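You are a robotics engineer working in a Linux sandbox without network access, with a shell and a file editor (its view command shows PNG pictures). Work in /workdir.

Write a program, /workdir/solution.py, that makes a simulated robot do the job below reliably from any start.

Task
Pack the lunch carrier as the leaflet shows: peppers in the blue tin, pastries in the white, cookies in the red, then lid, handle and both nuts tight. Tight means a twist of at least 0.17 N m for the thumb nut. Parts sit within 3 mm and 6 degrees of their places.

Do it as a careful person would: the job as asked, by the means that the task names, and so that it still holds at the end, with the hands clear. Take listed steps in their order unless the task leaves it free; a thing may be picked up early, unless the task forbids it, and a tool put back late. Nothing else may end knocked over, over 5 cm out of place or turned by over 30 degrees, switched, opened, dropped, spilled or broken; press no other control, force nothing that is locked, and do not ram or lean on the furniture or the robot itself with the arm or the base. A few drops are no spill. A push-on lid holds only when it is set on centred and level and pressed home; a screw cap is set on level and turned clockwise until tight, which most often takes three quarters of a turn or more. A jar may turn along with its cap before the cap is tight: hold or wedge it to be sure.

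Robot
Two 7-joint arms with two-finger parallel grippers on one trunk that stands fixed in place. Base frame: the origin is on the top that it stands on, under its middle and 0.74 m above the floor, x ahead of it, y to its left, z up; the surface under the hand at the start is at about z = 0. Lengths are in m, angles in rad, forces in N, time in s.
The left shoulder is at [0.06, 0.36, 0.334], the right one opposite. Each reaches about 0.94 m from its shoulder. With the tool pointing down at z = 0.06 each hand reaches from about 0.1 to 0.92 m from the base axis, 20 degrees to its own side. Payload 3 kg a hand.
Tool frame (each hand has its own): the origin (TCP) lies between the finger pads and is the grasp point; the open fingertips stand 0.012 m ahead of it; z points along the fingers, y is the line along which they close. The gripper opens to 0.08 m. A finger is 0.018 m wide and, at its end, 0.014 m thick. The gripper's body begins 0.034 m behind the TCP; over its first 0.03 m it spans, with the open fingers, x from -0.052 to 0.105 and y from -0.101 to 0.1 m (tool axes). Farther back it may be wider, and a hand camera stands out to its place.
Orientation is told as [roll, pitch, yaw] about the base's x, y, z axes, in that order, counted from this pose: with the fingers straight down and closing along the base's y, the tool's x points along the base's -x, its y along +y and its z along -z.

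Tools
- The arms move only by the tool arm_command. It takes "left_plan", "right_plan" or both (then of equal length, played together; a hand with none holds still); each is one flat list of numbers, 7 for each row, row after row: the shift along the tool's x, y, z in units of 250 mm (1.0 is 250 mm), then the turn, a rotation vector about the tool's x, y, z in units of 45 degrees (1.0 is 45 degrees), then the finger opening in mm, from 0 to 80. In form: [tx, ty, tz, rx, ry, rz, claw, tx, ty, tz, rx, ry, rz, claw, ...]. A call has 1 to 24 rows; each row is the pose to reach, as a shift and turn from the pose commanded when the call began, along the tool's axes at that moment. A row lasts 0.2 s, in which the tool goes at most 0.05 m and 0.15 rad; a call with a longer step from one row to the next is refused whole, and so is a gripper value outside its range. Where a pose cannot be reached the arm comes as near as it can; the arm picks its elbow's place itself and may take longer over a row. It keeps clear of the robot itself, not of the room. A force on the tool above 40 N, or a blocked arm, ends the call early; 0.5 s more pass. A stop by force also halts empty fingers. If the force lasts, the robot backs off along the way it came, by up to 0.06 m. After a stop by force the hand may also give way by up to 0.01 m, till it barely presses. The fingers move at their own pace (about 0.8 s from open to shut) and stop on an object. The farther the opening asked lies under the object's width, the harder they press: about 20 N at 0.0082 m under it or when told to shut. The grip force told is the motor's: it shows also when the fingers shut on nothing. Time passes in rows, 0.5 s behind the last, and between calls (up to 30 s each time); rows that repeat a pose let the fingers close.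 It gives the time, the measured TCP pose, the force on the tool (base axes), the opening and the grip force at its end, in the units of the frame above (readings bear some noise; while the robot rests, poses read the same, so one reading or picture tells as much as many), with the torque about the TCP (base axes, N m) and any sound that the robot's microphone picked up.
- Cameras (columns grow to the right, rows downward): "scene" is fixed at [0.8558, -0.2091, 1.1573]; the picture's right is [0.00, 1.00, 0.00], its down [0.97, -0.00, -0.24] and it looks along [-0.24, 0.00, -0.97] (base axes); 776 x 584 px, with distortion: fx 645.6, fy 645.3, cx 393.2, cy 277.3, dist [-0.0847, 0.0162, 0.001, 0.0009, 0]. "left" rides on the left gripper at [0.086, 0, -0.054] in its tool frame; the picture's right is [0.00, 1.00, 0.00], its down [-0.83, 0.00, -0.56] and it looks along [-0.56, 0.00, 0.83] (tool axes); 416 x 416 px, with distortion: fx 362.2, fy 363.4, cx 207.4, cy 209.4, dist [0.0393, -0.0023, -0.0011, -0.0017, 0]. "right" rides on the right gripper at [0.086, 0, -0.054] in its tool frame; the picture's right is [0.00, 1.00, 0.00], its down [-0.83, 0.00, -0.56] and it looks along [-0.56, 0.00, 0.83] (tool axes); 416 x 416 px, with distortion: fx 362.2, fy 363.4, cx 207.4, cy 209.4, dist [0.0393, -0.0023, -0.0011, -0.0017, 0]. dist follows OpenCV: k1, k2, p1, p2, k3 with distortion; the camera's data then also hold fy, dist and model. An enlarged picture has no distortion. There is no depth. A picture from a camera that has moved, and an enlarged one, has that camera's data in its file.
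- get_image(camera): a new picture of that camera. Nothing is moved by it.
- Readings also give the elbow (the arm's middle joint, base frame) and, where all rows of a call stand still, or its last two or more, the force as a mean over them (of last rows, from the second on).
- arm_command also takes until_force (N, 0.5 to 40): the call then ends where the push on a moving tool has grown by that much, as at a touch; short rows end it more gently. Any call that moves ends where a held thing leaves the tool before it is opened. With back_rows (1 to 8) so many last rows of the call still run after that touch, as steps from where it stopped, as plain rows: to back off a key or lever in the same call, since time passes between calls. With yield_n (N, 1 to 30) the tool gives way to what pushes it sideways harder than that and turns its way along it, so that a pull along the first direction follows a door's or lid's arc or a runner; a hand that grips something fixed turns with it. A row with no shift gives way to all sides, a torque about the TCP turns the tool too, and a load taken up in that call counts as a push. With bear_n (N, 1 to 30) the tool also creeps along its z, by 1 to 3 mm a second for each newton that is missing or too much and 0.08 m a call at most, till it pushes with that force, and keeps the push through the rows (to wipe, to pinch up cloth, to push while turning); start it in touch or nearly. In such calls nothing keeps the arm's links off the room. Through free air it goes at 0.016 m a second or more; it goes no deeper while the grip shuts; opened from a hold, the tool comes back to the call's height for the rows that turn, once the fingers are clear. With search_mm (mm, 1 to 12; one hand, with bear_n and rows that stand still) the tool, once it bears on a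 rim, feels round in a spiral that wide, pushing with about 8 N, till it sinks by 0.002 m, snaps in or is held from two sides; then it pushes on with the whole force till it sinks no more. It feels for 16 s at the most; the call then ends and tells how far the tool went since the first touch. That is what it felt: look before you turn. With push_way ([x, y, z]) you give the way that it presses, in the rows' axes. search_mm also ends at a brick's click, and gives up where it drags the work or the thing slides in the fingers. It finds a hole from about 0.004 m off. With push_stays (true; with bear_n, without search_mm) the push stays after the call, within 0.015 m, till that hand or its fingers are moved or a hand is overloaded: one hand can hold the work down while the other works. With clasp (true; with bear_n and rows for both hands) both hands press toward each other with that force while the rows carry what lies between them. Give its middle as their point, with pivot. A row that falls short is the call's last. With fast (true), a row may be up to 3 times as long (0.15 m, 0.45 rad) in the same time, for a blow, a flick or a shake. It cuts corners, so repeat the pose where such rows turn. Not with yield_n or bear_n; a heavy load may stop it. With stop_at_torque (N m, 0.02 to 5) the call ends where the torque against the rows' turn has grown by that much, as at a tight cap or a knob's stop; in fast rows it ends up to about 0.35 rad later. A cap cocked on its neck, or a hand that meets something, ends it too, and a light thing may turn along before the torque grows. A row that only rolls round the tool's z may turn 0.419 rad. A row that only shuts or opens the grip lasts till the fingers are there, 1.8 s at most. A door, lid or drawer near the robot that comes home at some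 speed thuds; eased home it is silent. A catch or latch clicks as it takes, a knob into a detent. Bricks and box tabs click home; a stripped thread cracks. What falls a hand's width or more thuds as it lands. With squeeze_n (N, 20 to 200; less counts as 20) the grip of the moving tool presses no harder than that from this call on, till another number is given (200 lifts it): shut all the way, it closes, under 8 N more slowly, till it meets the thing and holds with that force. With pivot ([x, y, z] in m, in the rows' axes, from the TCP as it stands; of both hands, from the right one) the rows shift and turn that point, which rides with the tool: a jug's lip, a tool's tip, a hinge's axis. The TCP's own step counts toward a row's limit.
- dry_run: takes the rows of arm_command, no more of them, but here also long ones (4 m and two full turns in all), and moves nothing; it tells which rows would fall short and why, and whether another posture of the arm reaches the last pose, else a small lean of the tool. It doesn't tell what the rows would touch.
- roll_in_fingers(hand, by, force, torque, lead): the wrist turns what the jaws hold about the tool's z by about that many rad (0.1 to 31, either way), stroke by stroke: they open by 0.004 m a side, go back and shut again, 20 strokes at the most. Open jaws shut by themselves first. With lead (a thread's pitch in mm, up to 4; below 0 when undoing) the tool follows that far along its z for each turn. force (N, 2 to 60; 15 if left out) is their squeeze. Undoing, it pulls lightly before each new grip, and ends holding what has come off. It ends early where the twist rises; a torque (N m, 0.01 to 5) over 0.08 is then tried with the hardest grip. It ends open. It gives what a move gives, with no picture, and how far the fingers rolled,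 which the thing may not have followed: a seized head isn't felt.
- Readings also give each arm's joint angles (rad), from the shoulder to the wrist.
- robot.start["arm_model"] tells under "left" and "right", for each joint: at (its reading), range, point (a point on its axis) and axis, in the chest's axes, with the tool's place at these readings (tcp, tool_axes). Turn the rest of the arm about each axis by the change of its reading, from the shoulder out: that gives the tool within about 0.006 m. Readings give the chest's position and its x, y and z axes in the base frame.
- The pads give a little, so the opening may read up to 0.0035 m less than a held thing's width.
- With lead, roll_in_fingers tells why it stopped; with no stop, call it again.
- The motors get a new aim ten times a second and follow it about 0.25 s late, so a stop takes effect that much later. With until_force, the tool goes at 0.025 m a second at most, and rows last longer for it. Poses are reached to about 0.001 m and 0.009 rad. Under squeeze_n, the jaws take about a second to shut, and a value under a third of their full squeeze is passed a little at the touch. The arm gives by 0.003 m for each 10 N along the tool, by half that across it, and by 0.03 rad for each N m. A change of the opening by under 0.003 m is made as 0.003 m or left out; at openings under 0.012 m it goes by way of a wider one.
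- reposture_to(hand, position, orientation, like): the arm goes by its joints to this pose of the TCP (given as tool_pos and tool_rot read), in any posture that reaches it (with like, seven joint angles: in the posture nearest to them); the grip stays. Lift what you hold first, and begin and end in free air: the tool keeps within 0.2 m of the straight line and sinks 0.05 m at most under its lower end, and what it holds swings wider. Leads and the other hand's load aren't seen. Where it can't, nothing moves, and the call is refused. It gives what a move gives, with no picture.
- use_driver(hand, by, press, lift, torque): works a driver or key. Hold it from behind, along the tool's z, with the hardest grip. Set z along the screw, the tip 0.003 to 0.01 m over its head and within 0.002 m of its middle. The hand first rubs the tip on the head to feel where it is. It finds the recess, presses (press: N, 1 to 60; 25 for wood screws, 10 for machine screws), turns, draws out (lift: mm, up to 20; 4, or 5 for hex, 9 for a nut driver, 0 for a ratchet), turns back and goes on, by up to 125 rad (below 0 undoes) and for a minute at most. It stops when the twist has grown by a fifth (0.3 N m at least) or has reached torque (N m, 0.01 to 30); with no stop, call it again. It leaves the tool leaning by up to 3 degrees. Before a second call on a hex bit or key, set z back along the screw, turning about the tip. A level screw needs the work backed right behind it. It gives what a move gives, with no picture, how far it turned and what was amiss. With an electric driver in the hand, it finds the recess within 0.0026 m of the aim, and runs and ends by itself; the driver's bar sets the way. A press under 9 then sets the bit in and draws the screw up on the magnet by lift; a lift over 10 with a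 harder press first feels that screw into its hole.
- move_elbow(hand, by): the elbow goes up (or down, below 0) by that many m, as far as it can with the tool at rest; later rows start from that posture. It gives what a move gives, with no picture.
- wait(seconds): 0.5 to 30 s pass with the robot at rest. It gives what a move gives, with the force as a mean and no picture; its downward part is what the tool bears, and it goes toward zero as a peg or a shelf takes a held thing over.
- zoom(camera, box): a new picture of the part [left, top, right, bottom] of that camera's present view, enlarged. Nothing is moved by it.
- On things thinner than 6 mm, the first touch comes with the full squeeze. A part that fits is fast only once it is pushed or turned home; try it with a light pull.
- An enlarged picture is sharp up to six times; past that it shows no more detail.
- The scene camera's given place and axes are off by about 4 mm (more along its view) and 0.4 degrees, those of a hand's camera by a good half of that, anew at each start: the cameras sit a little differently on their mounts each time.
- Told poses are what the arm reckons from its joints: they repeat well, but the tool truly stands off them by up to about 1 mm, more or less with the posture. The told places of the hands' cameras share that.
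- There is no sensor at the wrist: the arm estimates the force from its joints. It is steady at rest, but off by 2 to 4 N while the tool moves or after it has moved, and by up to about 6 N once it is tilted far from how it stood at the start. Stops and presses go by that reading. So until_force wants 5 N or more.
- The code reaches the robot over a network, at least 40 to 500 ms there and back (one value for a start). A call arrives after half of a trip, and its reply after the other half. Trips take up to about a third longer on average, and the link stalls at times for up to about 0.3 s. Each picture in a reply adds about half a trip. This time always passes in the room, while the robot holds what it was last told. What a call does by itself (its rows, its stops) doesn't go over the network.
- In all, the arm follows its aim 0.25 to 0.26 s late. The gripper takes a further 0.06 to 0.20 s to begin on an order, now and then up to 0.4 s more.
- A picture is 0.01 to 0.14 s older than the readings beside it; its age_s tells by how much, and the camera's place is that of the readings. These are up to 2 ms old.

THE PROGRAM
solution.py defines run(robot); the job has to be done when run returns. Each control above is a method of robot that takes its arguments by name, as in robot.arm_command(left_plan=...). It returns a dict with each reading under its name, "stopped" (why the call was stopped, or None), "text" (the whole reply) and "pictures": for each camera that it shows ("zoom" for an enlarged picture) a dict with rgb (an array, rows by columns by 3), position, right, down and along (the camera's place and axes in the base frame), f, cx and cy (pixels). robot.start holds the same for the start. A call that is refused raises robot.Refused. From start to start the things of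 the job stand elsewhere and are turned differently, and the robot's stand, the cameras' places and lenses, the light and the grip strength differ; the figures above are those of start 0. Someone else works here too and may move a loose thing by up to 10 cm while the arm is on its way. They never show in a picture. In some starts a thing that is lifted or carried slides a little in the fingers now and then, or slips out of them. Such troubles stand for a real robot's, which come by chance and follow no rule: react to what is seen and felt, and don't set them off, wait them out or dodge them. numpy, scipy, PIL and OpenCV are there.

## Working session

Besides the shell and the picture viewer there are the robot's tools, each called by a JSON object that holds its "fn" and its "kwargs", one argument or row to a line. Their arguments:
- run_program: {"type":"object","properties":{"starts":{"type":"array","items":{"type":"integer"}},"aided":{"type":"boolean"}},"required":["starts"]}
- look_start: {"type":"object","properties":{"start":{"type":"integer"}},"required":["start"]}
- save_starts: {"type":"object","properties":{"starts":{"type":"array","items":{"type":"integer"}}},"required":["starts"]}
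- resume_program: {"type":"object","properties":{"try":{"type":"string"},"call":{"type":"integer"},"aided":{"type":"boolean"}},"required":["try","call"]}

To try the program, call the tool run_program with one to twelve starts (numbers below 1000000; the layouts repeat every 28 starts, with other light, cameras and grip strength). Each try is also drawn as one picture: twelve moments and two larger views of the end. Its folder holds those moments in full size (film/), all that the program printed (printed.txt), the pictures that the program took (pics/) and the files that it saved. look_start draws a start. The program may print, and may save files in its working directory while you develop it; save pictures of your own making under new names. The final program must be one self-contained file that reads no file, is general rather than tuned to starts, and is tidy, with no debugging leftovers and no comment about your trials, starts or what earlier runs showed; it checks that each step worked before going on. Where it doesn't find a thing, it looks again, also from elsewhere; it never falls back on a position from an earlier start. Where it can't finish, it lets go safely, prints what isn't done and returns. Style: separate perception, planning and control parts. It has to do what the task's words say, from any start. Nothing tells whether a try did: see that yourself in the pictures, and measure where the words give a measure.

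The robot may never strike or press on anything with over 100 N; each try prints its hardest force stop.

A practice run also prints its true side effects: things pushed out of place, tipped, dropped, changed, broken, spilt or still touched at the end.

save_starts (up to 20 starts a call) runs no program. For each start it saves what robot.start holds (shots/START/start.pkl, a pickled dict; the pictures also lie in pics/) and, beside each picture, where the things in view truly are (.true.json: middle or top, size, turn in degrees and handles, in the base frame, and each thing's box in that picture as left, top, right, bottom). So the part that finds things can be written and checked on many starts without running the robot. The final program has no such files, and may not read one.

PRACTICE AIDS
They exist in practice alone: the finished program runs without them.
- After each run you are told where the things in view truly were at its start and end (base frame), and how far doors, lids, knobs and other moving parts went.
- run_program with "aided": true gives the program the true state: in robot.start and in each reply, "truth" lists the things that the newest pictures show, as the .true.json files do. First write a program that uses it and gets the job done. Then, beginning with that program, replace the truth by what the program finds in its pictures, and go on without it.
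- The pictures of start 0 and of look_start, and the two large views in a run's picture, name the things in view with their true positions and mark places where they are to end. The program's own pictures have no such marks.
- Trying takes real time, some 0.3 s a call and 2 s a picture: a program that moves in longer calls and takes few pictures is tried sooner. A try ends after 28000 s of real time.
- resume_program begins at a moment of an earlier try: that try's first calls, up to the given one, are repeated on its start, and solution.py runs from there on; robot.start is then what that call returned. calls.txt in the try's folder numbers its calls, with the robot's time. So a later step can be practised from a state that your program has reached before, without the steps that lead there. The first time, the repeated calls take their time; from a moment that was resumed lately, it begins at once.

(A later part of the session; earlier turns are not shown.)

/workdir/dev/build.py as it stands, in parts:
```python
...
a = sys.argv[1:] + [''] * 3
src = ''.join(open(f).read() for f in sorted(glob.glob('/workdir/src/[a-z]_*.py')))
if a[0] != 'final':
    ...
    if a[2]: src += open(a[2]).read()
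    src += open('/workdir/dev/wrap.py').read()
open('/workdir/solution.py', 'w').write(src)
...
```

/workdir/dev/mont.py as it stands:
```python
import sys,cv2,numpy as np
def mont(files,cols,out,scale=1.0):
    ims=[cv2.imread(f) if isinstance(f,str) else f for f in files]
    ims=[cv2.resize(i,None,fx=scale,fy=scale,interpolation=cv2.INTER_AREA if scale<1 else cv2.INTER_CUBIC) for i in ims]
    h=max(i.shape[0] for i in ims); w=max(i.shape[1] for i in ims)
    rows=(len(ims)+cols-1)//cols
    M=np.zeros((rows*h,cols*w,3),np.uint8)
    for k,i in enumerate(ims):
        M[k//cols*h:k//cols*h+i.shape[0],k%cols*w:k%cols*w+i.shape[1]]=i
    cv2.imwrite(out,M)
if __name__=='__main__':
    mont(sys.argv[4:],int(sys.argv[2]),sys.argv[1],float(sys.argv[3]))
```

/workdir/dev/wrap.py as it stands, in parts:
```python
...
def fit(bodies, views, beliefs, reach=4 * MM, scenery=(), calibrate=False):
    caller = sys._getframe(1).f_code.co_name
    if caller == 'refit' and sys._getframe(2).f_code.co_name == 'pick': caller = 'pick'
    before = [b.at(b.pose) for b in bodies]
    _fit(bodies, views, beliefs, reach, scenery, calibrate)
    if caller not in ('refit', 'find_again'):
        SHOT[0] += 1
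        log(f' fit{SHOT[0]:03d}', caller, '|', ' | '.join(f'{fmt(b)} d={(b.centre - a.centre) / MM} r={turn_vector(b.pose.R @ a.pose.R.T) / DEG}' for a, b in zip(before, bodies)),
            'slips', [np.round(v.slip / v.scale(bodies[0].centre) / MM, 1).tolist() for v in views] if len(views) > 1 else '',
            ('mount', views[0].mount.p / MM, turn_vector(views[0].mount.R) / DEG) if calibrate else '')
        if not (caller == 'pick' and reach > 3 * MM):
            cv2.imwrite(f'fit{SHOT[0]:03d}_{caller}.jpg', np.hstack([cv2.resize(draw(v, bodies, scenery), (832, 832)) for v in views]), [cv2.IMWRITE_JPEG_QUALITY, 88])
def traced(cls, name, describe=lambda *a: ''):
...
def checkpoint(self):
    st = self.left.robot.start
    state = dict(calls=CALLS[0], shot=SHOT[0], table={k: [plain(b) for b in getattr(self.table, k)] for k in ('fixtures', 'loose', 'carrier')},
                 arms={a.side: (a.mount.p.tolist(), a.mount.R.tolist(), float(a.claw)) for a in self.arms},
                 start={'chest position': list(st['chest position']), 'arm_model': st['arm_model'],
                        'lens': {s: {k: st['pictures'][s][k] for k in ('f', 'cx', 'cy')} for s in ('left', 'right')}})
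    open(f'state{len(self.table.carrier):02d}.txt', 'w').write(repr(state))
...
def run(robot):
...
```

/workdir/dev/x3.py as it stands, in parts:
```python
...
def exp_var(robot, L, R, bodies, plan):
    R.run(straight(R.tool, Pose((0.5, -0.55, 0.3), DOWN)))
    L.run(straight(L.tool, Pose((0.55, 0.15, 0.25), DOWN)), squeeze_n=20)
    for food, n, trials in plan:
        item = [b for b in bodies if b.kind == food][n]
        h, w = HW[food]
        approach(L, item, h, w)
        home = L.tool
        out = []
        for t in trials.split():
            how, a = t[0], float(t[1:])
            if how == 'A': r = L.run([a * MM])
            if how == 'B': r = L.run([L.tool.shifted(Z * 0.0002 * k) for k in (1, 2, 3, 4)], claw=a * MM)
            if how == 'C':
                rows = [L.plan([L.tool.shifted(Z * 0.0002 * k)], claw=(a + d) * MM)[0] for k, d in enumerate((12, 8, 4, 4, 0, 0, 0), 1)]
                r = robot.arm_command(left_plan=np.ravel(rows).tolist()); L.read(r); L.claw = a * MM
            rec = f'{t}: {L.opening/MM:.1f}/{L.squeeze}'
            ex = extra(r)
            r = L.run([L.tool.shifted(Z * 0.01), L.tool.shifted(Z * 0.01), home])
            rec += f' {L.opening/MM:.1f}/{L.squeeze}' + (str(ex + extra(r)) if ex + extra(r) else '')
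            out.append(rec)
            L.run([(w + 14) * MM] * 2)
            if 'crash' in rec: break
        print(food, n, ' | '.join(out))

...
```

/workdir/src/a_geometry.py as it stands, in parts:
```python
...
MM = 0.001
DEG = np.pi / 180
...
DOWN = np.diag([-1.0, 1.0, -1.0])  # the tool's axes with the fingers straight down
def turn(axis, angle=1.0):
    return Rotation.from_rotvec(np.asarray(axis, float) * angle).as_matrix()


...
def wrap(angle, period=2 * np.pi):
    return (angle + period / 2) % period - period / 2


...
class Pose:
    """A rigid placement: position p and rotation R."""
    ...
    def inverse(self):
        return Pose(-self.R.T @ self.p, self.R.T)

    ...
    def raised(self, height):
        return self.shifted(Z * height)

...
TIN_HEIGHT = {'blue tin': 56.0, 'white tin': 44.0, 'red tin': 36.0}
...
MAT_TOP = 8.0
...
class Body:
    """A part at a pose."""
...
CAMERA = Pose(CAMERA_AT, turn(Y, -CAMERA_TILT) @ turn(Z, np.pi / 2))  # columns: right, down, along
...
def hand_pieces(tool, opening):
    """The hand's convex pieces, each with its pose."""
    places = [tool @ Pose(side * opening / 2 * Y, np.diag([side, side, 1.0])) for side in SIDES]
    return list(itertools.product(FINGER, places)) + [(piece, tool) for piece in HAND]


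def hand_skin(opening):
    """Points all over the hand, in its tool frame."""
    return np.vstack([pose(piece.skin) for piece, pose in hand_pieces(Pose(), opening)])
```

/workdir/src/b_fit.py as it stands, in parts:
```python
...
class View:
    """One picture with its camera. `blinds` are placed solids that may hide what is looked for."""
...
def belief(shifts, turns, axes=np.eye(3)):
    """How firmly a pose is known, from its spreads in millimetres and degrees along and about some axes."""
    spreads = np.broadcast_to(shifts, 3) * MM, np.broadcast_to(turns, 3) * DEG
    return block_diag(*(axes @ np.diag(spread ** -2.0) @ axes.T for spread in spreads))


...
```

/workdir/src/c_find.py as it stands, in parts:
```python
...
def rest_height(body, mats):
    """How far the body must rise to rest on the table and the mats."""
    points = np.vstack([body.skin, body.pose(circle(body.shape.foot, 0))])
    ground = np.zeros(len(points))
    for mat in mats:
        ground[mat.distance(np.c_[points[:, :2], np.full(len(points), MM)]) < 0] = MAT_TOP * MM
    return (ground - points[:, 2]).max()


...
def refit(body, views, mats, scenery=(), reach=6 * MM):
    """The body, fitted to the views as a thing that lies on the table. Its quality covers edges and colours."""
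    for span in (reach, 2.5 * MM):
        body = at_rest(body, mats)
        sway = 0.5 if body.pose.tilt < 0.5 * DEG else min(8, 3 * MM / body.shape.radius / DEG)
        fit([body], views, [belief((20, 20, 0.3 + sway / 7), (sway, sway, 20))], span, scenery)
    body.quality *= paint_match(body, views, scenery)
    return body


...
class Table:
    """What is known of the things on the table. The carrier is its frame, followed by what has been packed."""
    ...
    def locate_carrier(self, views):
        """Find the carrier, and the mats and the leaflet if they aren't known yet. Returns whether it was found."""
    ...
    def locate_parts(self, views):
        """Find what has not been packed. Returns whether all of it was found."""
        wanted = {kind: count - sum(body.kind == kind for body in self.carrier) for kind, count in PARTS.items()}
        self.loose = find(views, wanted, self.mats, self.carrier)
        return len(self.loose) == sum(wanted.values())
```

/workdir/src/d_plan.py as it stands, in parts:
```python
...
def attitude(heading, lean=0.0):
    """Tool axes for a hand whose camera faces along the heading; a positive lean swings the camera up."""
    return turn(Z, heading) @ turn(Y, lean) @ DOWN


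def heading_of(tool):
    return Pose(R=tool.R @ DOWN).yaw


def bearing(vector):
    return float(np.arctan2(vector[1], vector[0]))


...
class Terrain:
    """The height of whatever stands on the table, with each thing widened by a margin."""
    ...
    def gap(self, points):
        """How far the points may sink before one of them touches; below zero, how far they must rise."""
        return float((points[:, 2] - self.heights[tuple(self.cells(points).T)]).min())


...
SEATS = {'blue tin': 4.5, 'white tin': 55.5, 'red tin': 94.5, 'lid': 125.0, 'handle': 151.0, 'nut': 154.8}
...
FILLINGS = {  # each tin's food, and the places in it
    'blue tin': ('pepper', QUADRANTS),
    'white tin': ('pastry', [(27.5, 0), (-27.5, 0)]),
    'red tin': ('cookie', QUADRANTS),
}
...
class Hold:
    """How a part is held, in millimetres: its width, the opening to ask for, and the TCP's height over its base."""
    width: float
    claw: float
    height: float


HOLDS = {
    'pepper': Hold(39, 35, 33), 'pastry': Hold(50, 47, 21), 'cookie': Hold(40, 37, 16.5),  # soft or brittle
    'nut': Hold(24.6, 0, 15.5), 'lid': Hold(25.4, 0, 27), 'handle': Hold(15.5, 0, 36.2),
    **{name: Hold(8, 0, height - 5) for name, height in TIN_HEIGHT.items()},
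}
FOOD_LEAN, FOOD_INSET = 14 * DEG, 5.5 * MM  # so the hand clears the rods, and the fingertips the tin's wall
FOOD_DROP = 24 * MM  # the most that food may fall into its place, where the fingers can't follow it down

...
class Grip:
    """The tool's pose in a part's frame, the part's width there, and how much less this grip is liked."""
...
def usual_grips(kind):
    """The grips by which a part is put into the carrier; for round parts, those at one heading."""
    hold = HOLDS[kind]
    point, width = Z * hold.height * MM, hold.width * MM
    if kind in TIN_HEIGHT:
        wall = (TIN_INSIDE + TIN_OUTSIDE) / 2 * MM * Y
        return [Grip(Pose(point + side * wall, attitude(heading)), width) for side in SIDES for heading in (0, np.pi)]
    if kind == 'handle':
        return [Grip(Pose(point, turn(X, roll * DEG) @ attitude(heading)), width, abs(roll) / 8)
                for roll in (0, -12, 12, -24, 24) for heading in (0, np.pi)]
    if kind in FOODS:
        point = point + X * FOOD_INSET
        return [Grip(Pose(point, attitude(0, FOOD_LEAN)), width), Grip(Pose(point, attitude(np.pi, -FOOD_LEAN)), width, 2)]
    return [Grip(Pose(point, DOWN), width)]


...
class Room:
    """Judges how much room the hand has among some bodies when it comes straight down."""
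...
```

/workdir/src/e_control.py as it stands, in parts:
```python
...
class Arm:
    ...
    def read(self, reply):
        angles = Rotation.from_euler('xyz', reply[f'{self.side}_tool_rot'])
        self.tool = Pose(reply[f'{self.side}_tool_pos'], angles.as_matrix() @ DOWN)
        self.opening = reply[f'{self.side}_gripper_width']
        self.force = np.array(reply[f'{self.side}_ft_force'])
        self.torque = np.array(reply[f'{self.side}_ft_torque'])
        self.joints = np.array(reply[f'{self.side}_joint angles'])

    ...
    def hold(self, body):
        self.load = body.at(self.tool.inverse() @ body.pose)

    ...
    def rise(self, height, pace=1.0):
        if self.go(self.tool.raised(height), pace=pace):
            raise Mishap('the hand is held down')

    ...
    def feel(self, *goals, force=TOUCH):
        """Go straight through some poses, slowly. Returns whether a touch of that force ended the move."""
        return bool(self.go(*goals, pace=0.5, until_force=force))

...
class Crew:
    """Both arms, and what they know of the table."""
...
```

```bash
cd /workdir; cat > dev/mock.py <<'EOF'
"""kinematic mock: python3 dev/mock.py start"""
import sys, pickle, os, json, glob
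os.makedirs('/tmp/mock', exist_ok=True); os.chdir('/tmp/mock')
src = ''.join(open(f).read() for f in sorted(glob.glob('/workdir/src/[a-z]_*.py')))
exec(compile(src, 'all', 'exec'))
s = sys.argv[1]
cache = f'/workdir/v/det{s}.pkl'
if not os.path.exists(cache):
    def loadview(f):
        d = json.load(open(f[:-4] + '.json')); d['rgb'] = cv2.imread(f)[:, :, ::-1].copy(); v = View(d)
        v.blinds = [(a, p, 1.5*MM) for a, p in hand_pieces(v.told @ CAMERA.inverse(), 0.08)[:4]]; return v
    V = [loadview(f) for f in sorted(glob.glob(f'/workdir/runs/013_start{s}/pics/*.png')) if '000_' not in f][:6]
    T = Table(); print(T.locate_carrier(V), T.locate_parts(V))
    pickle.dump({k: [(b.kind, b.pose.p, b.pose.R) for b in getattr(T, k)] for k in ('fixtures', 'loose', 'carrier')}, open(cache, 'wb'))
DET = pickle.load(open(cache, 'rb'))
def fit(bodies, views, *a, **k):
    for b in bodies: b.quality = 0.9
def paint_match(*a): return 1.0
def _lc(self, views):
    if not self.carrier:
        for k, v in DET.items(): setattr(self, k, [Body(t[0], Pose(t[1], t[2])) for t in v])
    return True
Table.locate_carrier = _lc; Table.locate_parts = lambda self, v: True
Crew.inspect = lambda *a: None
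STOP_AT, STATE = 99, None
exec(compile(open('/workdir/dev/wrap.py').read().replace("cv2.imwrite(", "0 and ("), 'wrap', 'exec'))
class Robot:
    class Refused(Exception): pass
    def __init__(self):
        self.start = pickle.load(open(f'/workdir/shots/{s}/start.pkl', 'rb'))
        self.t = 0; self.pose = {k: Pose(self.start[f'{k}_tool_pos'], DOWN) for k in ('left', 'right')}; self.w = dict(left=0.08, right=0.08)
        self.q = {k: self.start[f'{k}_joint angles'][6] for k in self.w}
    def reply(self):
        r = dict(self.start, time_s=self.t, stopped=None, text='')
        for k in self.w:
            r[f'{k}_tool_pos'] = self.pose[k].p; r[f'{k}_tool_rot'] = Rotation.from_matrix(self.pose[k].R @ DOWN).as_euler('xyz'); r[f'{k}_gripper_width'] = self.w[k]
            r[f'{k}_joint angles'] = [0] * 6 + [self.q[k]]
        return r
    def arm_command(self, **kw):
        for k in self.w:
            if f'{k}_plan' in kw:
                rows = np.array(kw[f'{k}_plan']).reshape(-1, 7); assert len(rows) <= 24
                base = self.pose[k]; sg = 1 if k == 'left' else -1
                for row in rows:
                    new = base @ Pose(row[:3] * 0.25, turn(row[3:6], 45 * DEG)); d, a = self.pose[k].gap(new)
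                    assert d <= 0.05 and a <= 0.15 or d < 0.002 and a < 0.419, (d, a)
                    self.pose[k] = new; self.w[k] = row[6] * MM
                    self.q[k] += wrap(sg * (heading_of(new) - bearing(new.p - (0.06, sg * 0.36, 0))) - self.q[k])
                    if not -209 * DEG < self.q[k] < 119 * DEG: print('WRIST', k, self.q[k] / DEG)
                self.t += (0.5 + 0.2 * len(rows)) / (('left_plan' in kw) + ('right_plan' in kw))
                if kw.get('until_force'): self.t += base.gap(new)[0] / 0.025
        d = np.linalg.norm(self.pose['left'].p - self.pose['right'].p)
        if d < 0.22: print('CLOSE', d)
        return self.reply()
    def dry_run(self, **kw): return dict(text='ok')
    def get_image(self, camera): return dict(self.reply(), pictures=self.start['pictures'])
    def zoom(self, camera, box): return dict(self.reply(), pictures={'zoom': self.start['pictures'][camera]})
    def wait(self, seconds): return self.reply()
t0 = time.process_time(); run(Robot()); print('cpu', time.process_time() - t0)
EOF
python3 dev/mock.py 10; grep -v "    arm" /tmp/mock/log.txt | grep -v " fit" | head -120
```

```text
True True
[45 54] packed blue tin
[62 71] packed pepper
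[79 91] packed pepper
[96 111] packed pepper
[112 127] packed pepper
[136 153] packed white tin
[220 232] MISHAP in fetch no pastry could be taken up
Traceback (most recent call last):
  File "wrap", line 109, in run
  File "all", line 1569, in run
  File "wrap", line 88, in pack
  File "all", line 1562, in pack
  File "wrap", line 52, in outer
    d = np.linalg.norm(self.pose['left'].p - self.pose['right'].p)
               ^^^^^^^^^^^^^^^^^^^^
  File "all", line 1496, in fill
  File "wrap", line 52, in outer
    d = np.linalg.norm(self.pose['left'].p - self.pose['right'].p)
               ^^^^^^^^^^^^^^^^^^^^
  File "all", line 1470, in fetch
Mishap: no pastry could be taken up

[220 232] end
cpu 13.412113889
[   0    0.0] survey
[  22   27.4] survey -> 
leaflet p=[319.51 177.26   0.02] yaw=-3.1 tilt=0.1 q=0.00
food mat p=[517.19 198.1    0.65] yaw=0.0 tilt=0.2 q=0.00
tin mat p=[ 519.04 -376.23   -0.35] yaw=0.0 tilt=0.4 q=0.00
lid p=[ 410.15 -463.94    7.99] yaw=0.0 tilt=0.1 q=0.00
cookie p=[456.86 220.9    8.09] yaw=-0.0 tilt=0.0 q=0.00
cookie p=[474.98 156.4    8.07] yaw=0.0 tilt=0.0 q=0.00
pastry p=[551.8  194.75   8.13] yaw=0.0 tilt=0.0 q=0.00
cookie p=[474.97  77.7    8.07] yaw=-0.0 tilt=0.0 q=0.00
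pastry p=[552.79  82.45   8.1 ] yaw=0.0 tilt=0.0 q=0.00
nut p=[639.64 387.61  -0.07] yaw=0.0 tilt=0.0 q=0.00
cookie p=[500.11 386.91  -0.04] yaw=0.0 tilt=0.0 q=0.00
red tin p=[ 401.84 -296.63    7.66] yaw=166.4 tilt=0.6 q=0.00
white tin p=[ 609.77 -514.37    8.03] yaw=147.2 tilt=0.1 q=0.00
blue tin p=[ 632.88 -246.92    7.69] yaw=44.9 tilt=0.7 q=0.00
nut p=[411.25 376.57   0.07] yaw=0.0 tilt=0.1 q=0.00
pepper p=[637.07 325.74   7.91] yaw=0.0 tilt=0.1 q=0.00
handle p=[379.41 133.83   0.7 ] yaw=107.8 tilt=0.1 q=0.00
pepper p=[532.15 306.66   7.94] yaw=-0.0 tilt=0.0 q=0.00
pepper p=[649.23 160.54   7.98] yaw=-0.0 tilt=0.1 q=0.00
pepper p=[660.57  51.4    7.92] yaw=0.0 tilt=0.1 q=0.00
frame p=[467.49 -81.8    0.  ] yaw=90.1 tilt=0.0 q=0.90 cpu 0.6
[  22   27.4] ===== 1 blue tin (0, 0, 4.5)
[  22   27.4] stack blue tin
[  22   27.4] fetch blue tin
[  22   27.4] choose blue tin   
[  24   27.4] choose -> right pick [ 672.86 -286.1    58.5 ] h45 lean 1 release [523.29 -81.67  55.5 ] h90 lean 0 gripcost 0.0 cpu 0.2
[  24   27.4] pick blue tin 
[  30   35.8] pick -> True cpu 0.0
[  30   35.8] lower right blue tin 
[  32   38.1] gauge right  frame 
[  32   38.1] gauge -> load in tool [ 0.  55.8 51. ] nominal [ 0.  55.8 51. ] rot [-0.  0.  0.] cpu 0.0
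[  36   41.3] gauge right  frame 
[  36   41.3] gauge -> load in tool [ 0.  55.8 51. ] nominal [ 0.  55.8 51. ] rot [-0.  0.  0.] cpu 0.0
[  39   43.2] gauge right  frame 
[  39   43.2] gauge -> load in tool [ 0.  55.8 51. ] nominal [ 0.  55.8 51. ] rot [-0.  0.  0.] cpu 0.0
[  45   53.8] confirm blue tin 
[  45   53.8] confirm -> rel [0.  0.  4.5] want (0, 0, 4.5) error 0.0 mm 0.0 deg cpu 0.0
[  45   53.8] packed blue tin
[  45   53.8] ===== 2 pepper (22.5, 22.5, 3.0)
[  45   53.8] fill pepper
[  45   53.8] fetch pepper
[  45   53.8] choose pepper   
[  48   55.7] choose -> left pick [660.54  45.89  40.92] h-90 lean 14 release [448.83 -63.23  40.5 ] h-45 lean 14 gripcost 0.0 cpu 0.4
[  48   55.7] pick pepper 
[  54   62.9] pick -> True cpu 0.0
[  57   64.8] gauge left  blue tin 
[  57   64.8] gauge -> load in tool [-2.65  0.   33.35] nominal [-2.65  0.   33.35] rot [-0.  0.  0.] cpu 0.0
[  62   71.3] confirm pepper 
[  62   71.3] confirm -> rel [22.5 22.5  3. ] want (22.5, 22.5, 3.0) error 0.0 mm 0.0 deg cpu 0.0
[  62   71.3] packed pepper
[  62   71.3] ===== 3 pepper (-22.5, -22.5, 3.0)
[  62   71.3] fill pepper
[  62   71.3] fetch pepper
[  62   71.3] choose pepper   
[  65   73.6] choose -> left pick [645.31 156.61  40.97] h-135 lean 14 release [ 486.14 -100.37   40.5 ] h135 lean 14 gripcost 0.0 cpu 0.4
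[  65   73.6] pick pepper 
[  71   81.2] pick -> True cpu 0.0
[  74   84.5] gauge left  blue tin 
[  74   84.5] gauge -> load in tool [-2.65  0.   33.35] nominal [-2.65  0.   33.35] rot [ 0. -0.  0.] cpu 0.0
[  79   91.0] confirm pepper 
[  79   91.0] confirm -> rel [-22.5 -22.5   3. ] want (-22.5, -22.5, 3.0) error 0.0 mm 0.0 deg cpu 0.0
[  79   91.0] packed pepper
[  79   91.0] ===== 4 pepper (-22.5, 22.5, 3.0)
[  79   91.0] fill pepper
[  79   91.0] fetch pepper
[  79   91.0] choose pepper   
[  82   93.3] choose -> left pick [532.15 312.13  40.94] h-90 lean 14 release [ 448.92 -100.46   40.5 ] h-135 lean 14 gripcost 2 cpu 0.4
[  82   93.3] pick pepper 
[  88  102.3] pick -> True cpu 0.1
[  91  105.2] gauge left  blue tin 
[  91  105.2] gauge -> load in tool [ 2.65  0.   33.35] nominal [ 2.65  0.   33.35] rot [-0.  0. -0.] cpu 0.0
[  96  111.2] confirm pepper 
[  96  111.2] confirm -> rel [-22.5  22.5   3. ] want (-22.5, 22.5, 3.0) error 0.0 mm 0.0 deg cpu 0.0
[  96  111.2] packed pepper
[  96  111.2] ===== 5 pepper (22.5, -22.5, 3.0)
[  96  111.2] fill pepper
[  96  111.2] fetch pepper
[  96  111.2] choose pepper   
[  98  111.2] choose -> left pick [637.04 320.22  40.9 ] h-90 lean 14 release [486.05 -63.15  40.5 ] h-135 lean 14 gripcost 0.0 cpu 0.3
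[  98  111.2] pick pepper 
[ 104  118.6] pick -> True cpu 0.1
[ 107  121.3] gauge left  blue tin 
[ 107  121.3] gauge -> load in tool [-2.65  0.   33.35] nominal [-2.65  0.   33.35] rot [ 0. -0.  0.] cpu 0.0
[ 112  127.2] confirm pepper 
[ 112  127.2] confirm -> rel [ 22.5 -22.5   3. ] want (22.5, -22.5, 3.0) error 0.0 mm 0.0 deg cpu 0.0
[ 112  127.2] packed pepper
[ 112  127.2] ===== 6 white tin (0, 0, 55.5)
[ 112  127.2] stack white tin
[ 112  127.2] fetch white tin
[ 112  127.2] choose white tin   
[ 115  129.1] choose -> right pick [ 639.96 -467.37   46.95] h147 lean 0 release [523.29 -81.67  94.5 ] h90 lean 0 gripcost 0.0 cpu 0.2
[ 115  129.1] pick white tin 
[ 121  136.9] pick -> True cpu 0.0
[ 121  136.9] lower right white tin 
[ 123  139.6] gauge right  blue tin 
[ 123  139.6] gauge -> load in tool [-0.  55.8 39. ] nominal [ 0.  55.8 39. ] rot [ 0. -0.  0.] cpu 0.0
[ 127  142.8] gauge right  frame 
[ 127  142.8] gauge -> load in tool [-0.  55.8 39. ] nominal [ 0.  55.8 39. ] rot [ 0. -0.  0.] cpu 0.0
[ 130  144.7] gauge right  frame 
[ 130  144.7] gauge -> load in tool [-0.  55.8 39. ] nominal [ 0.  55.8 39. ] rot [ 0. -0.  0.] cpu 0.0
[ 136  153.2] confirm white tin 
[ 136  153.2] confirm -> rel [ 0.   0.  55.5] want (0, 0, 55.5) error 0.0 mm 0.0 deg cpu 0.0
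[ 136  153.2] packed white tin
[ 136  153.2] ===== 7 pastry (27.5, 0, 3.0)
[ 136  153.2] fill pastry
[ 136  153.2] fetch pastry
[ 136  153.2] choose pastry   
[ 136  153.2] choose -> none cpu 0.4
[ 136  153.2] rearrange pastry
[ 136  153.2] choose pastry  
[ 139  155.5] choose -> left pick [548.04  79.69  29.11] h-150 lean 14 release [ 633.52 -219.29   28.35] h150 lean 14 gripcost 0.0 cpu 0.9
[ 139  155.5] pick pastry 
[ 145  162.1] pick -> True cpu 0.0
[ 145  162.1] set_down left 
[ 149  167.6] choose pastry   
[ 149  167.6] choose -> none cpu 0.3
[ 149  167.6] rearrange pastry
[ 149  167.6] choose pastry  
```

```bash
cd /workdir; python3 - <<'EOF'
p='src/c_find.py'; s=open(p).read()
s=s.replace("np.full(len(points), MM)]) < 0]","np.full(len(points), MAT_TOP / 2 * MM)]) < 0]")
s=s.replace('''        sway = 0.5 if body.pose.tilt < 0.5 * DEG else min(8, 3 * MM / body.shape.radius / DEG)
        fit([body], views, [belief((20, 20, 0.3 + sway / 7), (sway, sway, 20))], span, scenery)
''','''        sway = 0.02 if body.pose.tilt < 0.5 * DEG else min(8, 3 * MM / body.shape.radius / DEG)
        fit([body], views, [belief((20, 20, 0.05 + sway / 6), (sway, sway, 20))], span, scenery)
''')
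open(p,'w').write(s)
EOF
rm v/det10.pkl
cat > dev/t9.py <<'EOF'
from lib import *
frame=Body('frame',Pose((0.47,-0.15,0)))
def stack(n):
    out=[frame]
    for k in list(TIN_HEIGHT)[:n]: out.append(Body(k,frame.pose.raised(SEATS[k]*MM)))
    return out
for n,(tin,(food,spots)) in enumerate(FILLINGS.items(),1):
    B=stack(n); T=B[-1]
    for i,(x,y) in enumerate(spots):
        room=Room(B); tgt=T.pose@Pose(np.array([x,y,3])*MM,turn(Z,bearing((-x,-y))))
        h=HOLDS[food]
        print(food,i)
        for flip in (0,1):
            rows=[]
            for lean in (0,6,10,14,18,22,26):
                row=[]
                for inset in (0,3,5.5,8):
                    g=Pose(np.array([inset,0,h.height])*MM, attitude(np.pi*flip,lean*DEG*(1-2*flip)))
                    row.append(round(room.rise((tgt@g)(hand_skin((h.width+2.7)*MM)))/MM))
                rows.append(f'{lean}:{row}')
            print('   ',flip,' '.join(rows))
        B.append(Body(food,tgt))
EOF
cd dev; python3 t9.py
```

```text
pepper 0
    0 0:[92, 92, 91, 80] 6:[90, 81, 62, 4] 10:[84, 32, 10, 4] 14:[32, 31, 3, 3] 18:[31, 30, 30, 0] 22:[30, 29, 29, 23] 26:[31, 32, 42, 46]
    1 0:[92, 92, 91, 80] 6:[90, 81, 62, 4] 10:[84, 32, 10, 4] 14:[32, 31, 3, 3] 18:[31, 30, 30, 0] 22:[30, 29, 29, 23] 26:[31, 32, 42, 46]
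pepper 1
    0 0:[92, 92, 91, 80] 6:[90, 82, 59, 4] 10:[81, 32, 7, 4] 14:[32, 31, 7, 3] 18:[31, 30, 3, 0] 22:[30, 29, 29, 23] 26:[31, 32, 42, 46]
    1 0:[92, 92, 91, 80] 6:[90, 82, 59, 4] 10:[81, 32, 7, 4] 14:[32, 31, 7, 3] 18:[31, 30, 3, 0] 22:[30, 29, 29, 23] 26:[31, 32, 42, 46]
pepper 2
    0 0:[92, 92, 92, 83] 6:[90, 85, 62, 18] 10:[87, 32, 14, 19] 14:[32, 31, 12, 19] 18:[31, 30, 10, 18] 22:[30, 29, 29, 23] 26:[30, 32, 42, 46]
    1 0:[92, 92, 92, 83] 6:[90, 85, 62, 18] 10:[87, 32, 14, 19] 14:[32, 31, 12, 19] 18:[31, 30, 10, 18] 22:[30, 29, 29, 23] 26:[30, 32, 42, 46]
pepper 3
    0 0:[92, 92, 91, 80] 6:[90, 82, 59, 18] 10:[81, 32, 14, 19] 14:[32, 31, 12, 19] 18:[31, 30, 30, 16] 22:[30, 29, 29, 23] 26:[31, 32, 42, 46]
    1 0:[92, 92, 91, 80] 6:[90, 82, 59, 18] 10:[81, 32, 14, 19] 14:[32, 31, 12, 19] 18:[31, 30, 30, 16] 22:[30, 29, 29, 23] 26:[31, 32, 42, 46]
pastry 0
    0 0:[33, 33, 16, 12] 6:[33, 32, 11, 11] 10:[32, 32, 32, 10] 14:[32, 31, 31, 7] 18:[32, 31, 30, 4] 22:[32, 30, 29, 3] 26:[31, 30, 28, 28]
    1 0:[46, 46, 46, 46] 6:[49, 47, 45, 42] 10:[54, 52, 49, 44] 14:[59, 56, 51, 51] 18:[65, 60, 57, 54] 22:[70, 64, 62, 57] 26:[76, 70, 65, 57]
pastry 1
    0 0:[33, 33, 16, 13] 6:[33, 32, 11, 11] 10:[32, 32, 10, 10] 14:[32, 31, 31, 7] 18:[31, 31, 30, 4] 22:[32, 30, 29, 3] 26:[31, 30, 28, 11]
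    1 0:[46, 46, 46, 46] 6:[47, 47, 45, 42] 10:[54, 51, 48, 44] 14:[59, 55, 51, 50] 18:[64, 58, 57, 53] 22:[69, 64, 61, 57] 26:[75, 68, 64, 57]
cookie 0
    0 0:[30, 19, 18, 9] 6:[29, 29, 10, 9] 10:[29, 28, 10, 10] 14:[28, 27, 11, 11] 18:[28, 26, 26, 11] 22:[27, 27, 26, 11] 26:[28, 26, 25, 12]
    1 0:[30, 19, 18, 9] 6:[29, 29, 10, 9] 10:[29, 28, 10, 10] 14:[28, 27, 11, 11] 18:[28, 26, 26, 11] 22:[27, 27, 26, 11] 26:[28, 26, 25, 12]
cookie 1
    0 0:[30, 18, 18, 9] 6:[29, 29, 10, 9] 10:[29, 28, 10, 10] 14:[28, 27, 11, 11] 18:[28, 26, 26, 11] 22:[27, 27, 26, 11] 26:[28, 26, 25, 12]
    1 0:[30, 18, 18, 9] 6:[29, 29, 10, 9] 10:[29, 28, 10, 10] 14:[28, 27, 11, 11] 18:[28, 26, 26, 11] 22:[27, 27, 26, 11] 26:[28, 26, 25, 12]
cookie 2
    0 0:[30, 19, 18, 14] 6:[29, 29, 13, 15] 10:[29, 28, 13, 15] 14:[28, 27, 12, 15] 18:[28, 26, 11, 14] 22:[27, 26, 26, 13] 26:[28, 26, 25, 12]
    1 0:[30, 19, 18, 14] 6:[29, 29, 13, 15] 10:[29, 28, 13, 15] 14:[28, 27, 12, 15] 18:[28, 26, 11, 14] 22:[27, 26, 26, 13] 26:[28, 26, 25, 12]
cookie 3
    0 0:[30, 18, 17, 14] 6:[29, 29, 13, 15] 10:[29, 28, 12, 15] 14:[28, 27, 11, 15] 18:[28, 26, 26, 14] 22:[27, 27, 26, 13] 26:[28, 26, 25, 12]
    1 0:[30, 18, 17, 14] 6:[29, 29, 13, 15] 10:[29, 28, 12, 15] 14:[28, 27, 11, 15] 18:[28, 26, 26, 14] 22:[27, 27, 26, 13] 26:[28, 26, 25, 12]
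```

```bash
cd /workdir; cat > dev/t9.py <<'EOF'
from lib import *
frame=Body('frame',Pose((0.47,-0.15,0),turn(Z,0.3)))
def stack(n):
    out=[frame]
    for k in list(TIN_HEIGHT)[:n]: out.append(Body(k,frame.pose.raised(SEATS[k]*MM)))
    return out
for n,(tin,(food,spots)) in enumerate(FILLINGS.items(),1):
    B=stack(n); T=B[-1]
    for i,(x,y) in enumerate(spots):
        TT=[Terrain(B,m*MM) for m in (1,2,3)]; tgt=T.pose@Pose(np.array([x,y,3])*MM,turn(Z,bearing((-x,-y))))
        h=HOLDS[food]
        if i in (0,3):
          print(food,i)
          for lean in (4,6,8,10,12,14,16):
                row=[]
                for inset in (5,6,7,8):
                    g=Pose(np.array([inset,0,h.height])*MM, attitude(0,lean*DEG))
                    row.append('/'.join(f'{max(0,1.5-t.gap((tgt@g)(hand_skin((h.width+2.7)*MM)))/MM):2.0f}' for t in TT))
                print('   ',lean,'   '.join(row))
        B.append(Body(food,tgt))
EOF
cd dev; python3 t9.py
```

```text
pepper 0
    4 71/82/86   63/74/78   55/66/70    5/59/67
    6 55/66/74    4/58/66    4/ 8/58    4/ 4/11
    8  8/10/53    4/ 8/10    4/ 4/10    3/ 4/ 8
    10  4/10/32    4/ 7/10    4/ 4/10    3/ 4/ 7
    12  3/10/31    3/ 3/10    3/ 3/ 7    0/ 3/ 3
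    14  3/ 7/31    3/ 3/31    0/ 3/ 7    0/ 3/ 3
    16  3/ 3/30    2/ 3/30    0/ 2/ 3    0/ 0/ 3
pepper 3
    4 75/78/86   67/71/78   59/67/74   55/59/66
    6 59/66/74   14/54/66   18/18/58   18/18/50
    8 12/15/53   15/17/19   17/19/19   19/19/19
    10 11/13/32   13/16/18   15/17/19   19/19/19
    12  9/12/31   12/15/19   15/18/19   18/19/19
    14  8/11/31   11/14/31   14/16/19   17/19/19
    16  6/10/30   10/13/30   13/15/19   15/18/20
pastry 0
    4 11/16/33   11/11/33   11/11/13   10/11/11
    6 11/32/32   11/11/32   11/11/15    9/11/11
    8 10/32/32   10/10/32   10/10/32    8/10/10
    10 10/32/32   10/10/32    7/10/32    7/10/10
    12 10/31/31   10/31/31    7/10/31    5/10/10
    14 10/31/31    7/31/31    7/10/31    4/ 7/31
    16 30/30/31    7/30/30    3/ 9/30    3/ 7/30
cookie 0
    4  9/ 9/12    9/ 9/ 9    9/ 9/ 9    9/ 9/ 9
    6 10/10/10   10/10/10    9/10/10    9/ 9/10
    8 10/10/28   10/10/10   10/10/10    9/ 9/10
    10 10/10/28   10/10/10   10/10/10   10/10/10
    12 10/28/28   10/10/28   10/10/10   10/10/10
    14 11/27/27   11/11/27   11/11/11   11/11/11
    16 11/27/27   11/11/27   11/11/11   11/11/11
cookie 3
    4 11/13/14   13/14/14   14/14/14   14/14/15
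    6 11/13/14   12/14/14   14/14/15   14/14/15
    8 11/12/28   12/13/14   13/14/15   14/15/15
    10 10/11/28   12/13/14   13/14/15   14/15/15
    12 10/11/28   11/13/28   12/14/15   14/15/15
    14 11/27/27   11/12/27   12/14/15   14/15/15
    16 11/27/27   11/12/27   12/13/14   13/14/15
```

```bash
cd /workdir; python3 - <<'EOF'
p='src/d_plan.py'; s=open(p).read()
s=s.replace('''    """How a part is held, in millimetres: its width, the opening to ask for, and the TCP's height over its base."""
    width: float
    claw: float
    height: float
''','''    """How a part is held, in millimetres and degrees."""
    width: float
    claw: float  # the opening to ask for; food is soft or brittle, and is barely squeezed
    height: float  # of the TCP over the part's base
    inset: float = 0.0  # of the TCP toward the tin's middle, so that the fingertips clear its wall
    lean: float = 0.0  # of the hand toward the tin's middle, so that it clears the rods
''')
s=s.replace("""    'pepper': Hold(39, 35, 33), 'pastry': Hold(50, 47, 21), 'cookie': Hold(40, 37, 16.5),  # soft or brittle
""","""    'pepper': Hold(39, 35, 33, 6.2, 13), 'pastry': Hold(50, 47, 21, 7, 6), 'cookie': Hold(40, 37, 16.5, 6, 6),
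""")
s=s.replace("FOOD_LEAN, FOOD_INSET = 14 * DEG, 5.5 * MM  # so the hand clears the rods, and the fingertips the tin's wall\n","")
s=s.replace('''        point = point + X * FOOD_INSET
        return [Grip(Pose(point, attitude(0, FOOD_LEAN)), width), Grip(Pose(point, attitude(np.pi, -FOOD_LEAN)), width, 2)]
''','''        point, lean = point + X * hold.inset * MM, hold.lean * DEG
        return [Grip(Pose(point, attitude(0, lean)), width), Grip(Pose(point, attitude(np.pi, -lean)), width, 2)]
''')
open(p,'w').write(s)
EOF
for s in 10 0 22 25; do python3 dev/mock.py $s 2>&1 | cut -c1-150 | grep -v packed;  grep "choose ->" /tmp/mock/log.txt | cut -c15-; done
```

```text
True True
[308 317] MISHAP in screw not written yet
Traceback (most recent call last):
  File "wrap", line 109, in run
  File "all", line 1570, in run
  File "wrap", line 88, in pack
  File "all", line 1563, in pack
  File "wrap", line 52, in outer
    d = np.linalg.norm(self.pose['left'].p - self.pose['right'].p)
               ^^^^^^^^^^^^^^^^^^^^
  File "all", line 1559, in screw
Mishap: not written yet

[308 317] end
cpu 9.624181071999999
choose -> right pick [ 672.61 -286.2    58.99] h45 lean 0 release [523.29 -81.67  55.5 ] h90 lean 0 gripcost 0.0 cpu 0.3
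choose -> left pick [660.51  45.18  41.  ] h-90 lean 13 release [449.33 -63.73  40.5 ] h-45 lean 13 gripcost 0.0 cpu 0.4
choose -> left pick [650.89 154.53  41.  ] h-75 lean 13 release [485.64 -99.88  40.5 ] h135 lean 13 gripcost 0.0 cpu 0.4
choose -> left pick [532.14 312.82  41.  ] h-90 lean 13 release [449.41 -99.96  40.5 ] h-135 lean 13 gripcost 2 cpu 0.4
choose -> left pick [637.01 319.5   41.  ] h-90 lean 13 release [485.56 -63.64  40.5 ] h-135 lean 13 gripcost 0.0 cpu 0.4
choose -> right pick [ 639.94 -467.39   47.  ] h147 lean 0 release [523.29 -81.67  94.5 ] h90 lean 0 gripcost 0.0 cpu 0.3
choose -> left pick [552.81  75.43  29.  ] h-90 lean 6 release [467.44 -61.3   79.5 ] h-90 lean 6 gripcost 0.0 cpu 0.4
choose -> right pick [545.06 192.95  29.  ] h-165 lean 6 release [ 467.53 -102.3    79.5 ] h90 lean 6 gripcost 0.0 cpu 0.5
choose -> right pick [ 388.79 -350.68   38.99] h-14 lean 0 release [523.29 -81.67 125.5 ] h90 lean 0 gripcost 0.0 cpu 0.2
choose -> left pick [477.97  72.51  24.5 ] h-60 lean 6 release [449.19 -63.59 114.  ] h-45 lean 6 gripcost 0.0 cpu 0.5
choose -> left pick [469.17 157.96  24.5 ] h-15 lean 6 release [ 485.79 -100.02  114.  ] h-45 lean 6 gripcost 2 cpu 0.5
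choose -> left pick [462.05 223.92  24.5 ] h30 lean 6 release [ 449.27 -100.1   114.  ] h45 lean 6 gripcost 0.0 cpu 0.4
choose -> left pick [500.11 380.9   16.5 ] h90 lean 6 release [485.7 -63.5 114. ] h45 lean 6 gripcost 2 cpu 0.5
choose -> right pick [ 410.17 -463.93   35.  ] h30 lean 0 release [467.49 -81.8  152.  ] h90 lean 0 gripcost 0.0 cpu 0.4
choose -> left pick [380.94 134.39  44.2 ] h-72 lean 12 release [467.49 -81.8  187.2 ] h-90 lean 12 gripcost 1.5 cpu 0.3
True True
[346 363] MISHAP in screw not written yet
Traceback (most recent call last):
  File "wrap", line 109, in run
  File "all", line 1570, in run
  File "wrap", line 88, in pack
  File "all", line 1563, in pack
  File "wrap", line 52, in outer
    d = np.linalg.norm(self.pose['left'].p - self.pose['right'].p)
               ^^^^^^^^^^^^^^^^^^^^
  File "all", line 1559, in screw
Mishap: not written yet

[346 363] end
cpu 38.961071573
choose -> right pick [ 604.93 -471.57   58.99] h4 lean 0 release [ 482.09 -238.4    55.5 ] h16 lean 0 gripcost 0.0 cpu 0.2
choose -> left pick [562.33 -66.35  41.  ] h-90 lean 13 release [ 479.69 -162.34   40.5 ] h-119 lean 13 gripcost 0.0 cpu 0.5
choose -> left pick [554.43 189.05  41.  ] h0 lean 13 release [ 454.52 -206.97   40.5 ] h-119 lean 13 gripcost 2 cpu 0.5
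choose -> none cpu 5.3
choose -> right pick [ 638.23 -100.86   19.29] h88 lean 3 release [ 617.09 -331.67   27.46] h28 lean 6 gripcost 0.0 cpu 6.8
choose -> right pick [ 617.09 -331.67   27.46] h28 lean 34 release [ 597.75 -320.63   32.08] h30 lean 52 gripcost 0.0 cpu 8.4
choose -> right pick [ 603.95 -320.63   40.99] h0 lean 13 release [ 444.79 -172.07   40.5 ] h-29 lean 13 gripcost 0.0 cpu 0.4
choose -> left pick [543.54 305.06  26.67] h-94 lean 29 release [ 591.83 -369.33   38.09] h150 lean 56 gripcost 1.75 cpu 8.6
choose -> right pick [ 597.9  -366.61   41.  ] h90 lean 13 release [ 489.42 -197.24   40.5 ] h151 lean 13 gripcost 0.0 cpu 0.5
choose -> right pick [ 562.07 -603.98   47.  ] h70 lean 0 release [ 482.09 -238.4    94.5 ] h-164 lean 0 gripcost 0.0 cpu 0.2
choose -> left pick [562.87  48.6   29.  ] h-105 lean 6 release [ 486.85 -179.15   79.5 ] h-164 lean 6 gripcost 0.0 cpu 0.4
choose -> left pick [399.43 244.43  29.  ] h-45 lean 6 release [ 447.36 -190.16   79.5 ] h16 lean 6 gripcost 0.0 cpu 0.5
choose -> right pick [ 383.75 -356.64   39.  ] h170 lean 0 release [ 452.11 -130.91  125.5 ] h-164 lean 0 gripcost 0.0 cpu 0.3
choose -> left pick [475.63 -50.27  24.5 ] h-120 lean 6 release [ 479.78 -162.16  114.  ] h-119 lean 6 gripcost 0.0 cpu 0.5
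choose -> left pick [482.29  62.7   24.5 ] h-135 lean 6 release [ 454.42 -207.15  114.  ] h-119 lean 6 gripcost 2 cpu 0.4
choose -> left pick [496.95 146.92  24.5 ] h-45 lean 6 release [ 444.61 -171.97  114.  ] h-29 lean 6 gripcost 0.0 cpu 0.4
choose -> left pick [475.08 251.04  24.5 ] h-90 lean 6 release [ 489.59 -197.34  114.  ] h151 lean 6 gripcost 0.0 cpu 0.4
choose -> right pick [ 394.96 -552.69   35.  ] h0 lean 0 release [ 467.1  -184.65  152.  ] h16 lean 0 gripcost 0.0 cpu 0.3
choose -> left pick [407.4  59.6  44.2] h-89 lean 0 release [ 467.1  -184.65  187.2 ] h-164 lean 0 gripcost 0.0 cpu 0.2
True False
[96 108] MISHAP in fetch no pepper is to be seen
Traceback (most recent call last):
  File "wrap", line 109, in run
  File "all", line 1570, in run
  File "wrap", line 88, in pack
  File "all", line 1563, in pack
  File "wrap", line 52, in outer
    d = np.linalg.norm(self.pose['left'].p - self.pose['right'].p)
               ^^^^^^^^^^^^^^^^^^^^
  File "all", line 1497, in fill
  File "wrap", line 52, in outer
    d = np.linalg.norm(self.pose['left'].p - self.pose['right'].p)
               ^^^^^^^^^^^^^^^^^^^^
  File "all", line 1460, in fetch
Mishap: no pepper is to be seen

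[96 108] end
cpu 2.9266534390000025
choose -> right pick [ 664.1  -414.96   58.99] h27 lean 0 release [ 433.78 -255.15   55.5 ] h15 lean 0 gripcost 0.0 cpu 0.2
choose -> left pick [662.5  -54.92  41.  ] h-150 lean 13 release [ 431.9  -179.07   40.5 ] h-120 lean 13 gripcost 0.0 cpu 0.4
choose -> left pick [653.57  59.06  41.  ] h-90 lean 13 release [ 406.42 -223.53   40.5 ] h-120 lean 13 gripcost 2 cpu 0.4
choose -> left pick [635.85 242.43  41.  ] h0 lean 13 release [ 396.93 -188.56   40.5 ] h-30 lean 13 gripcost 0.0 cpu 0.4
True True
[307 308] MISHAP in screw not written yet
Traceback (most recent call last):
  File "wrap", line 109, in run
  File "all", line 1570, in run
  File "wrap", line 88, in pack
  File "all", line 1563, in pack
  File "wrap", line 52, in outer
    d = np.linalg.norm(self.pose['left'].p - self.pose['right'].p)
               ^^^^^^^^^^^^^^^^^^^^
  File "all", line 1559, in screw
Mishap: not written yet

[307 308] end
cpu 10.092183745
choose -> right pick [ 535.89 -382.8    58.99] h90 lean 0 release [ 505.98 -227.2    55.5 ] h158 lean 0 gripcost 0.0 cpu 0.2
choose -> left pick [645.64   2.58  41.  ] h60 lean 13 release [ 503.16 -185.48   40.5 ] h23 lean 13 gripcost 0.0 cpu 0.5
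choose -> left pick [625.52  53.87  41.  ] h60 lean 13 release [ 550.26 -165.3    40.5 ] h23 lean 13 gripcost 2 cpu 0.4
choose -> left pick [471.88 176.05  41.  ] h15 lean 13 release [ 536.8  -198.94   40.5 ] h-67 lean 13 gripcost 2 cpu 0.5
choose -> left pick [604.53 188.81  41.  ] h-90 lean 13 release [ 516.63 -151.84   40.5 ] h-67 lean 13 gripcost 0.0 cpu 0.4
choose -> right pick [ 602.14 -615.55   47.  ] h107 lean 0 release [ 505.98 -227.2    94.5 ] h158 lean 0 gripcost 0.0 cpu 0.3
choose -> left pick [549.26 -44.66  29.  ] h-60 lean 6 release [ 507.68 -167.77   79.5 ] h-22 lean 6 gripcost 0.0 cpu 0.5
choose -> left pick [559.38  88.52  29.  ] h-105 lean 6 release [ 545.75 -183.01   79.5 ] h158 lean 6 gripcost 0.0 cpu 0.4
choose -> right pick [ 409.02 -358.63   47.77] h95 lean 10 release [ 547.45 -123.59  125.5 ] h158 lean 0 gripcost 0.0 cpu 0.3
choose -> left pick [479.78 -24.97  24.5 ] h-60 lean 6 release [ 502.98 -185.56  114.  ] h23 lean 6 gripcost 0.0 cpu 0.5
choose -> left pick [473.48  54.17  24.5 ] h45 lean 6 release [ 550.45 -165.22  114.  ] h23 lean 6 gripcost 2 cpu 0.4
choose -> left pick [637.44 279.44  20.66] h61 lean 10 release [ 536.88 -199.13  114.  ] h-67 lean 6 gripcost 2 cpu 0.5
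choose -> left pick [429.94 274.52  22.06] h-72 lean 14 release [ 516.55 -151.66  114.  ] h-67 lean 6 gripcost 0.0 cpu 0.5
choose -> right pick [ 382.83 -625.05   35.  ] h90 lean 0 release [ 526.71 -175.39  152.  ] h158 lean 0 gripcost 0.0 cpu 0.4
choose -> left pick [407.86  60.06  44.2 ] h-90 lean 0 release [ 526.71 -175.39  187.2 ] h-22 lean 0 gripcost 0.0 cpu 0.3
```

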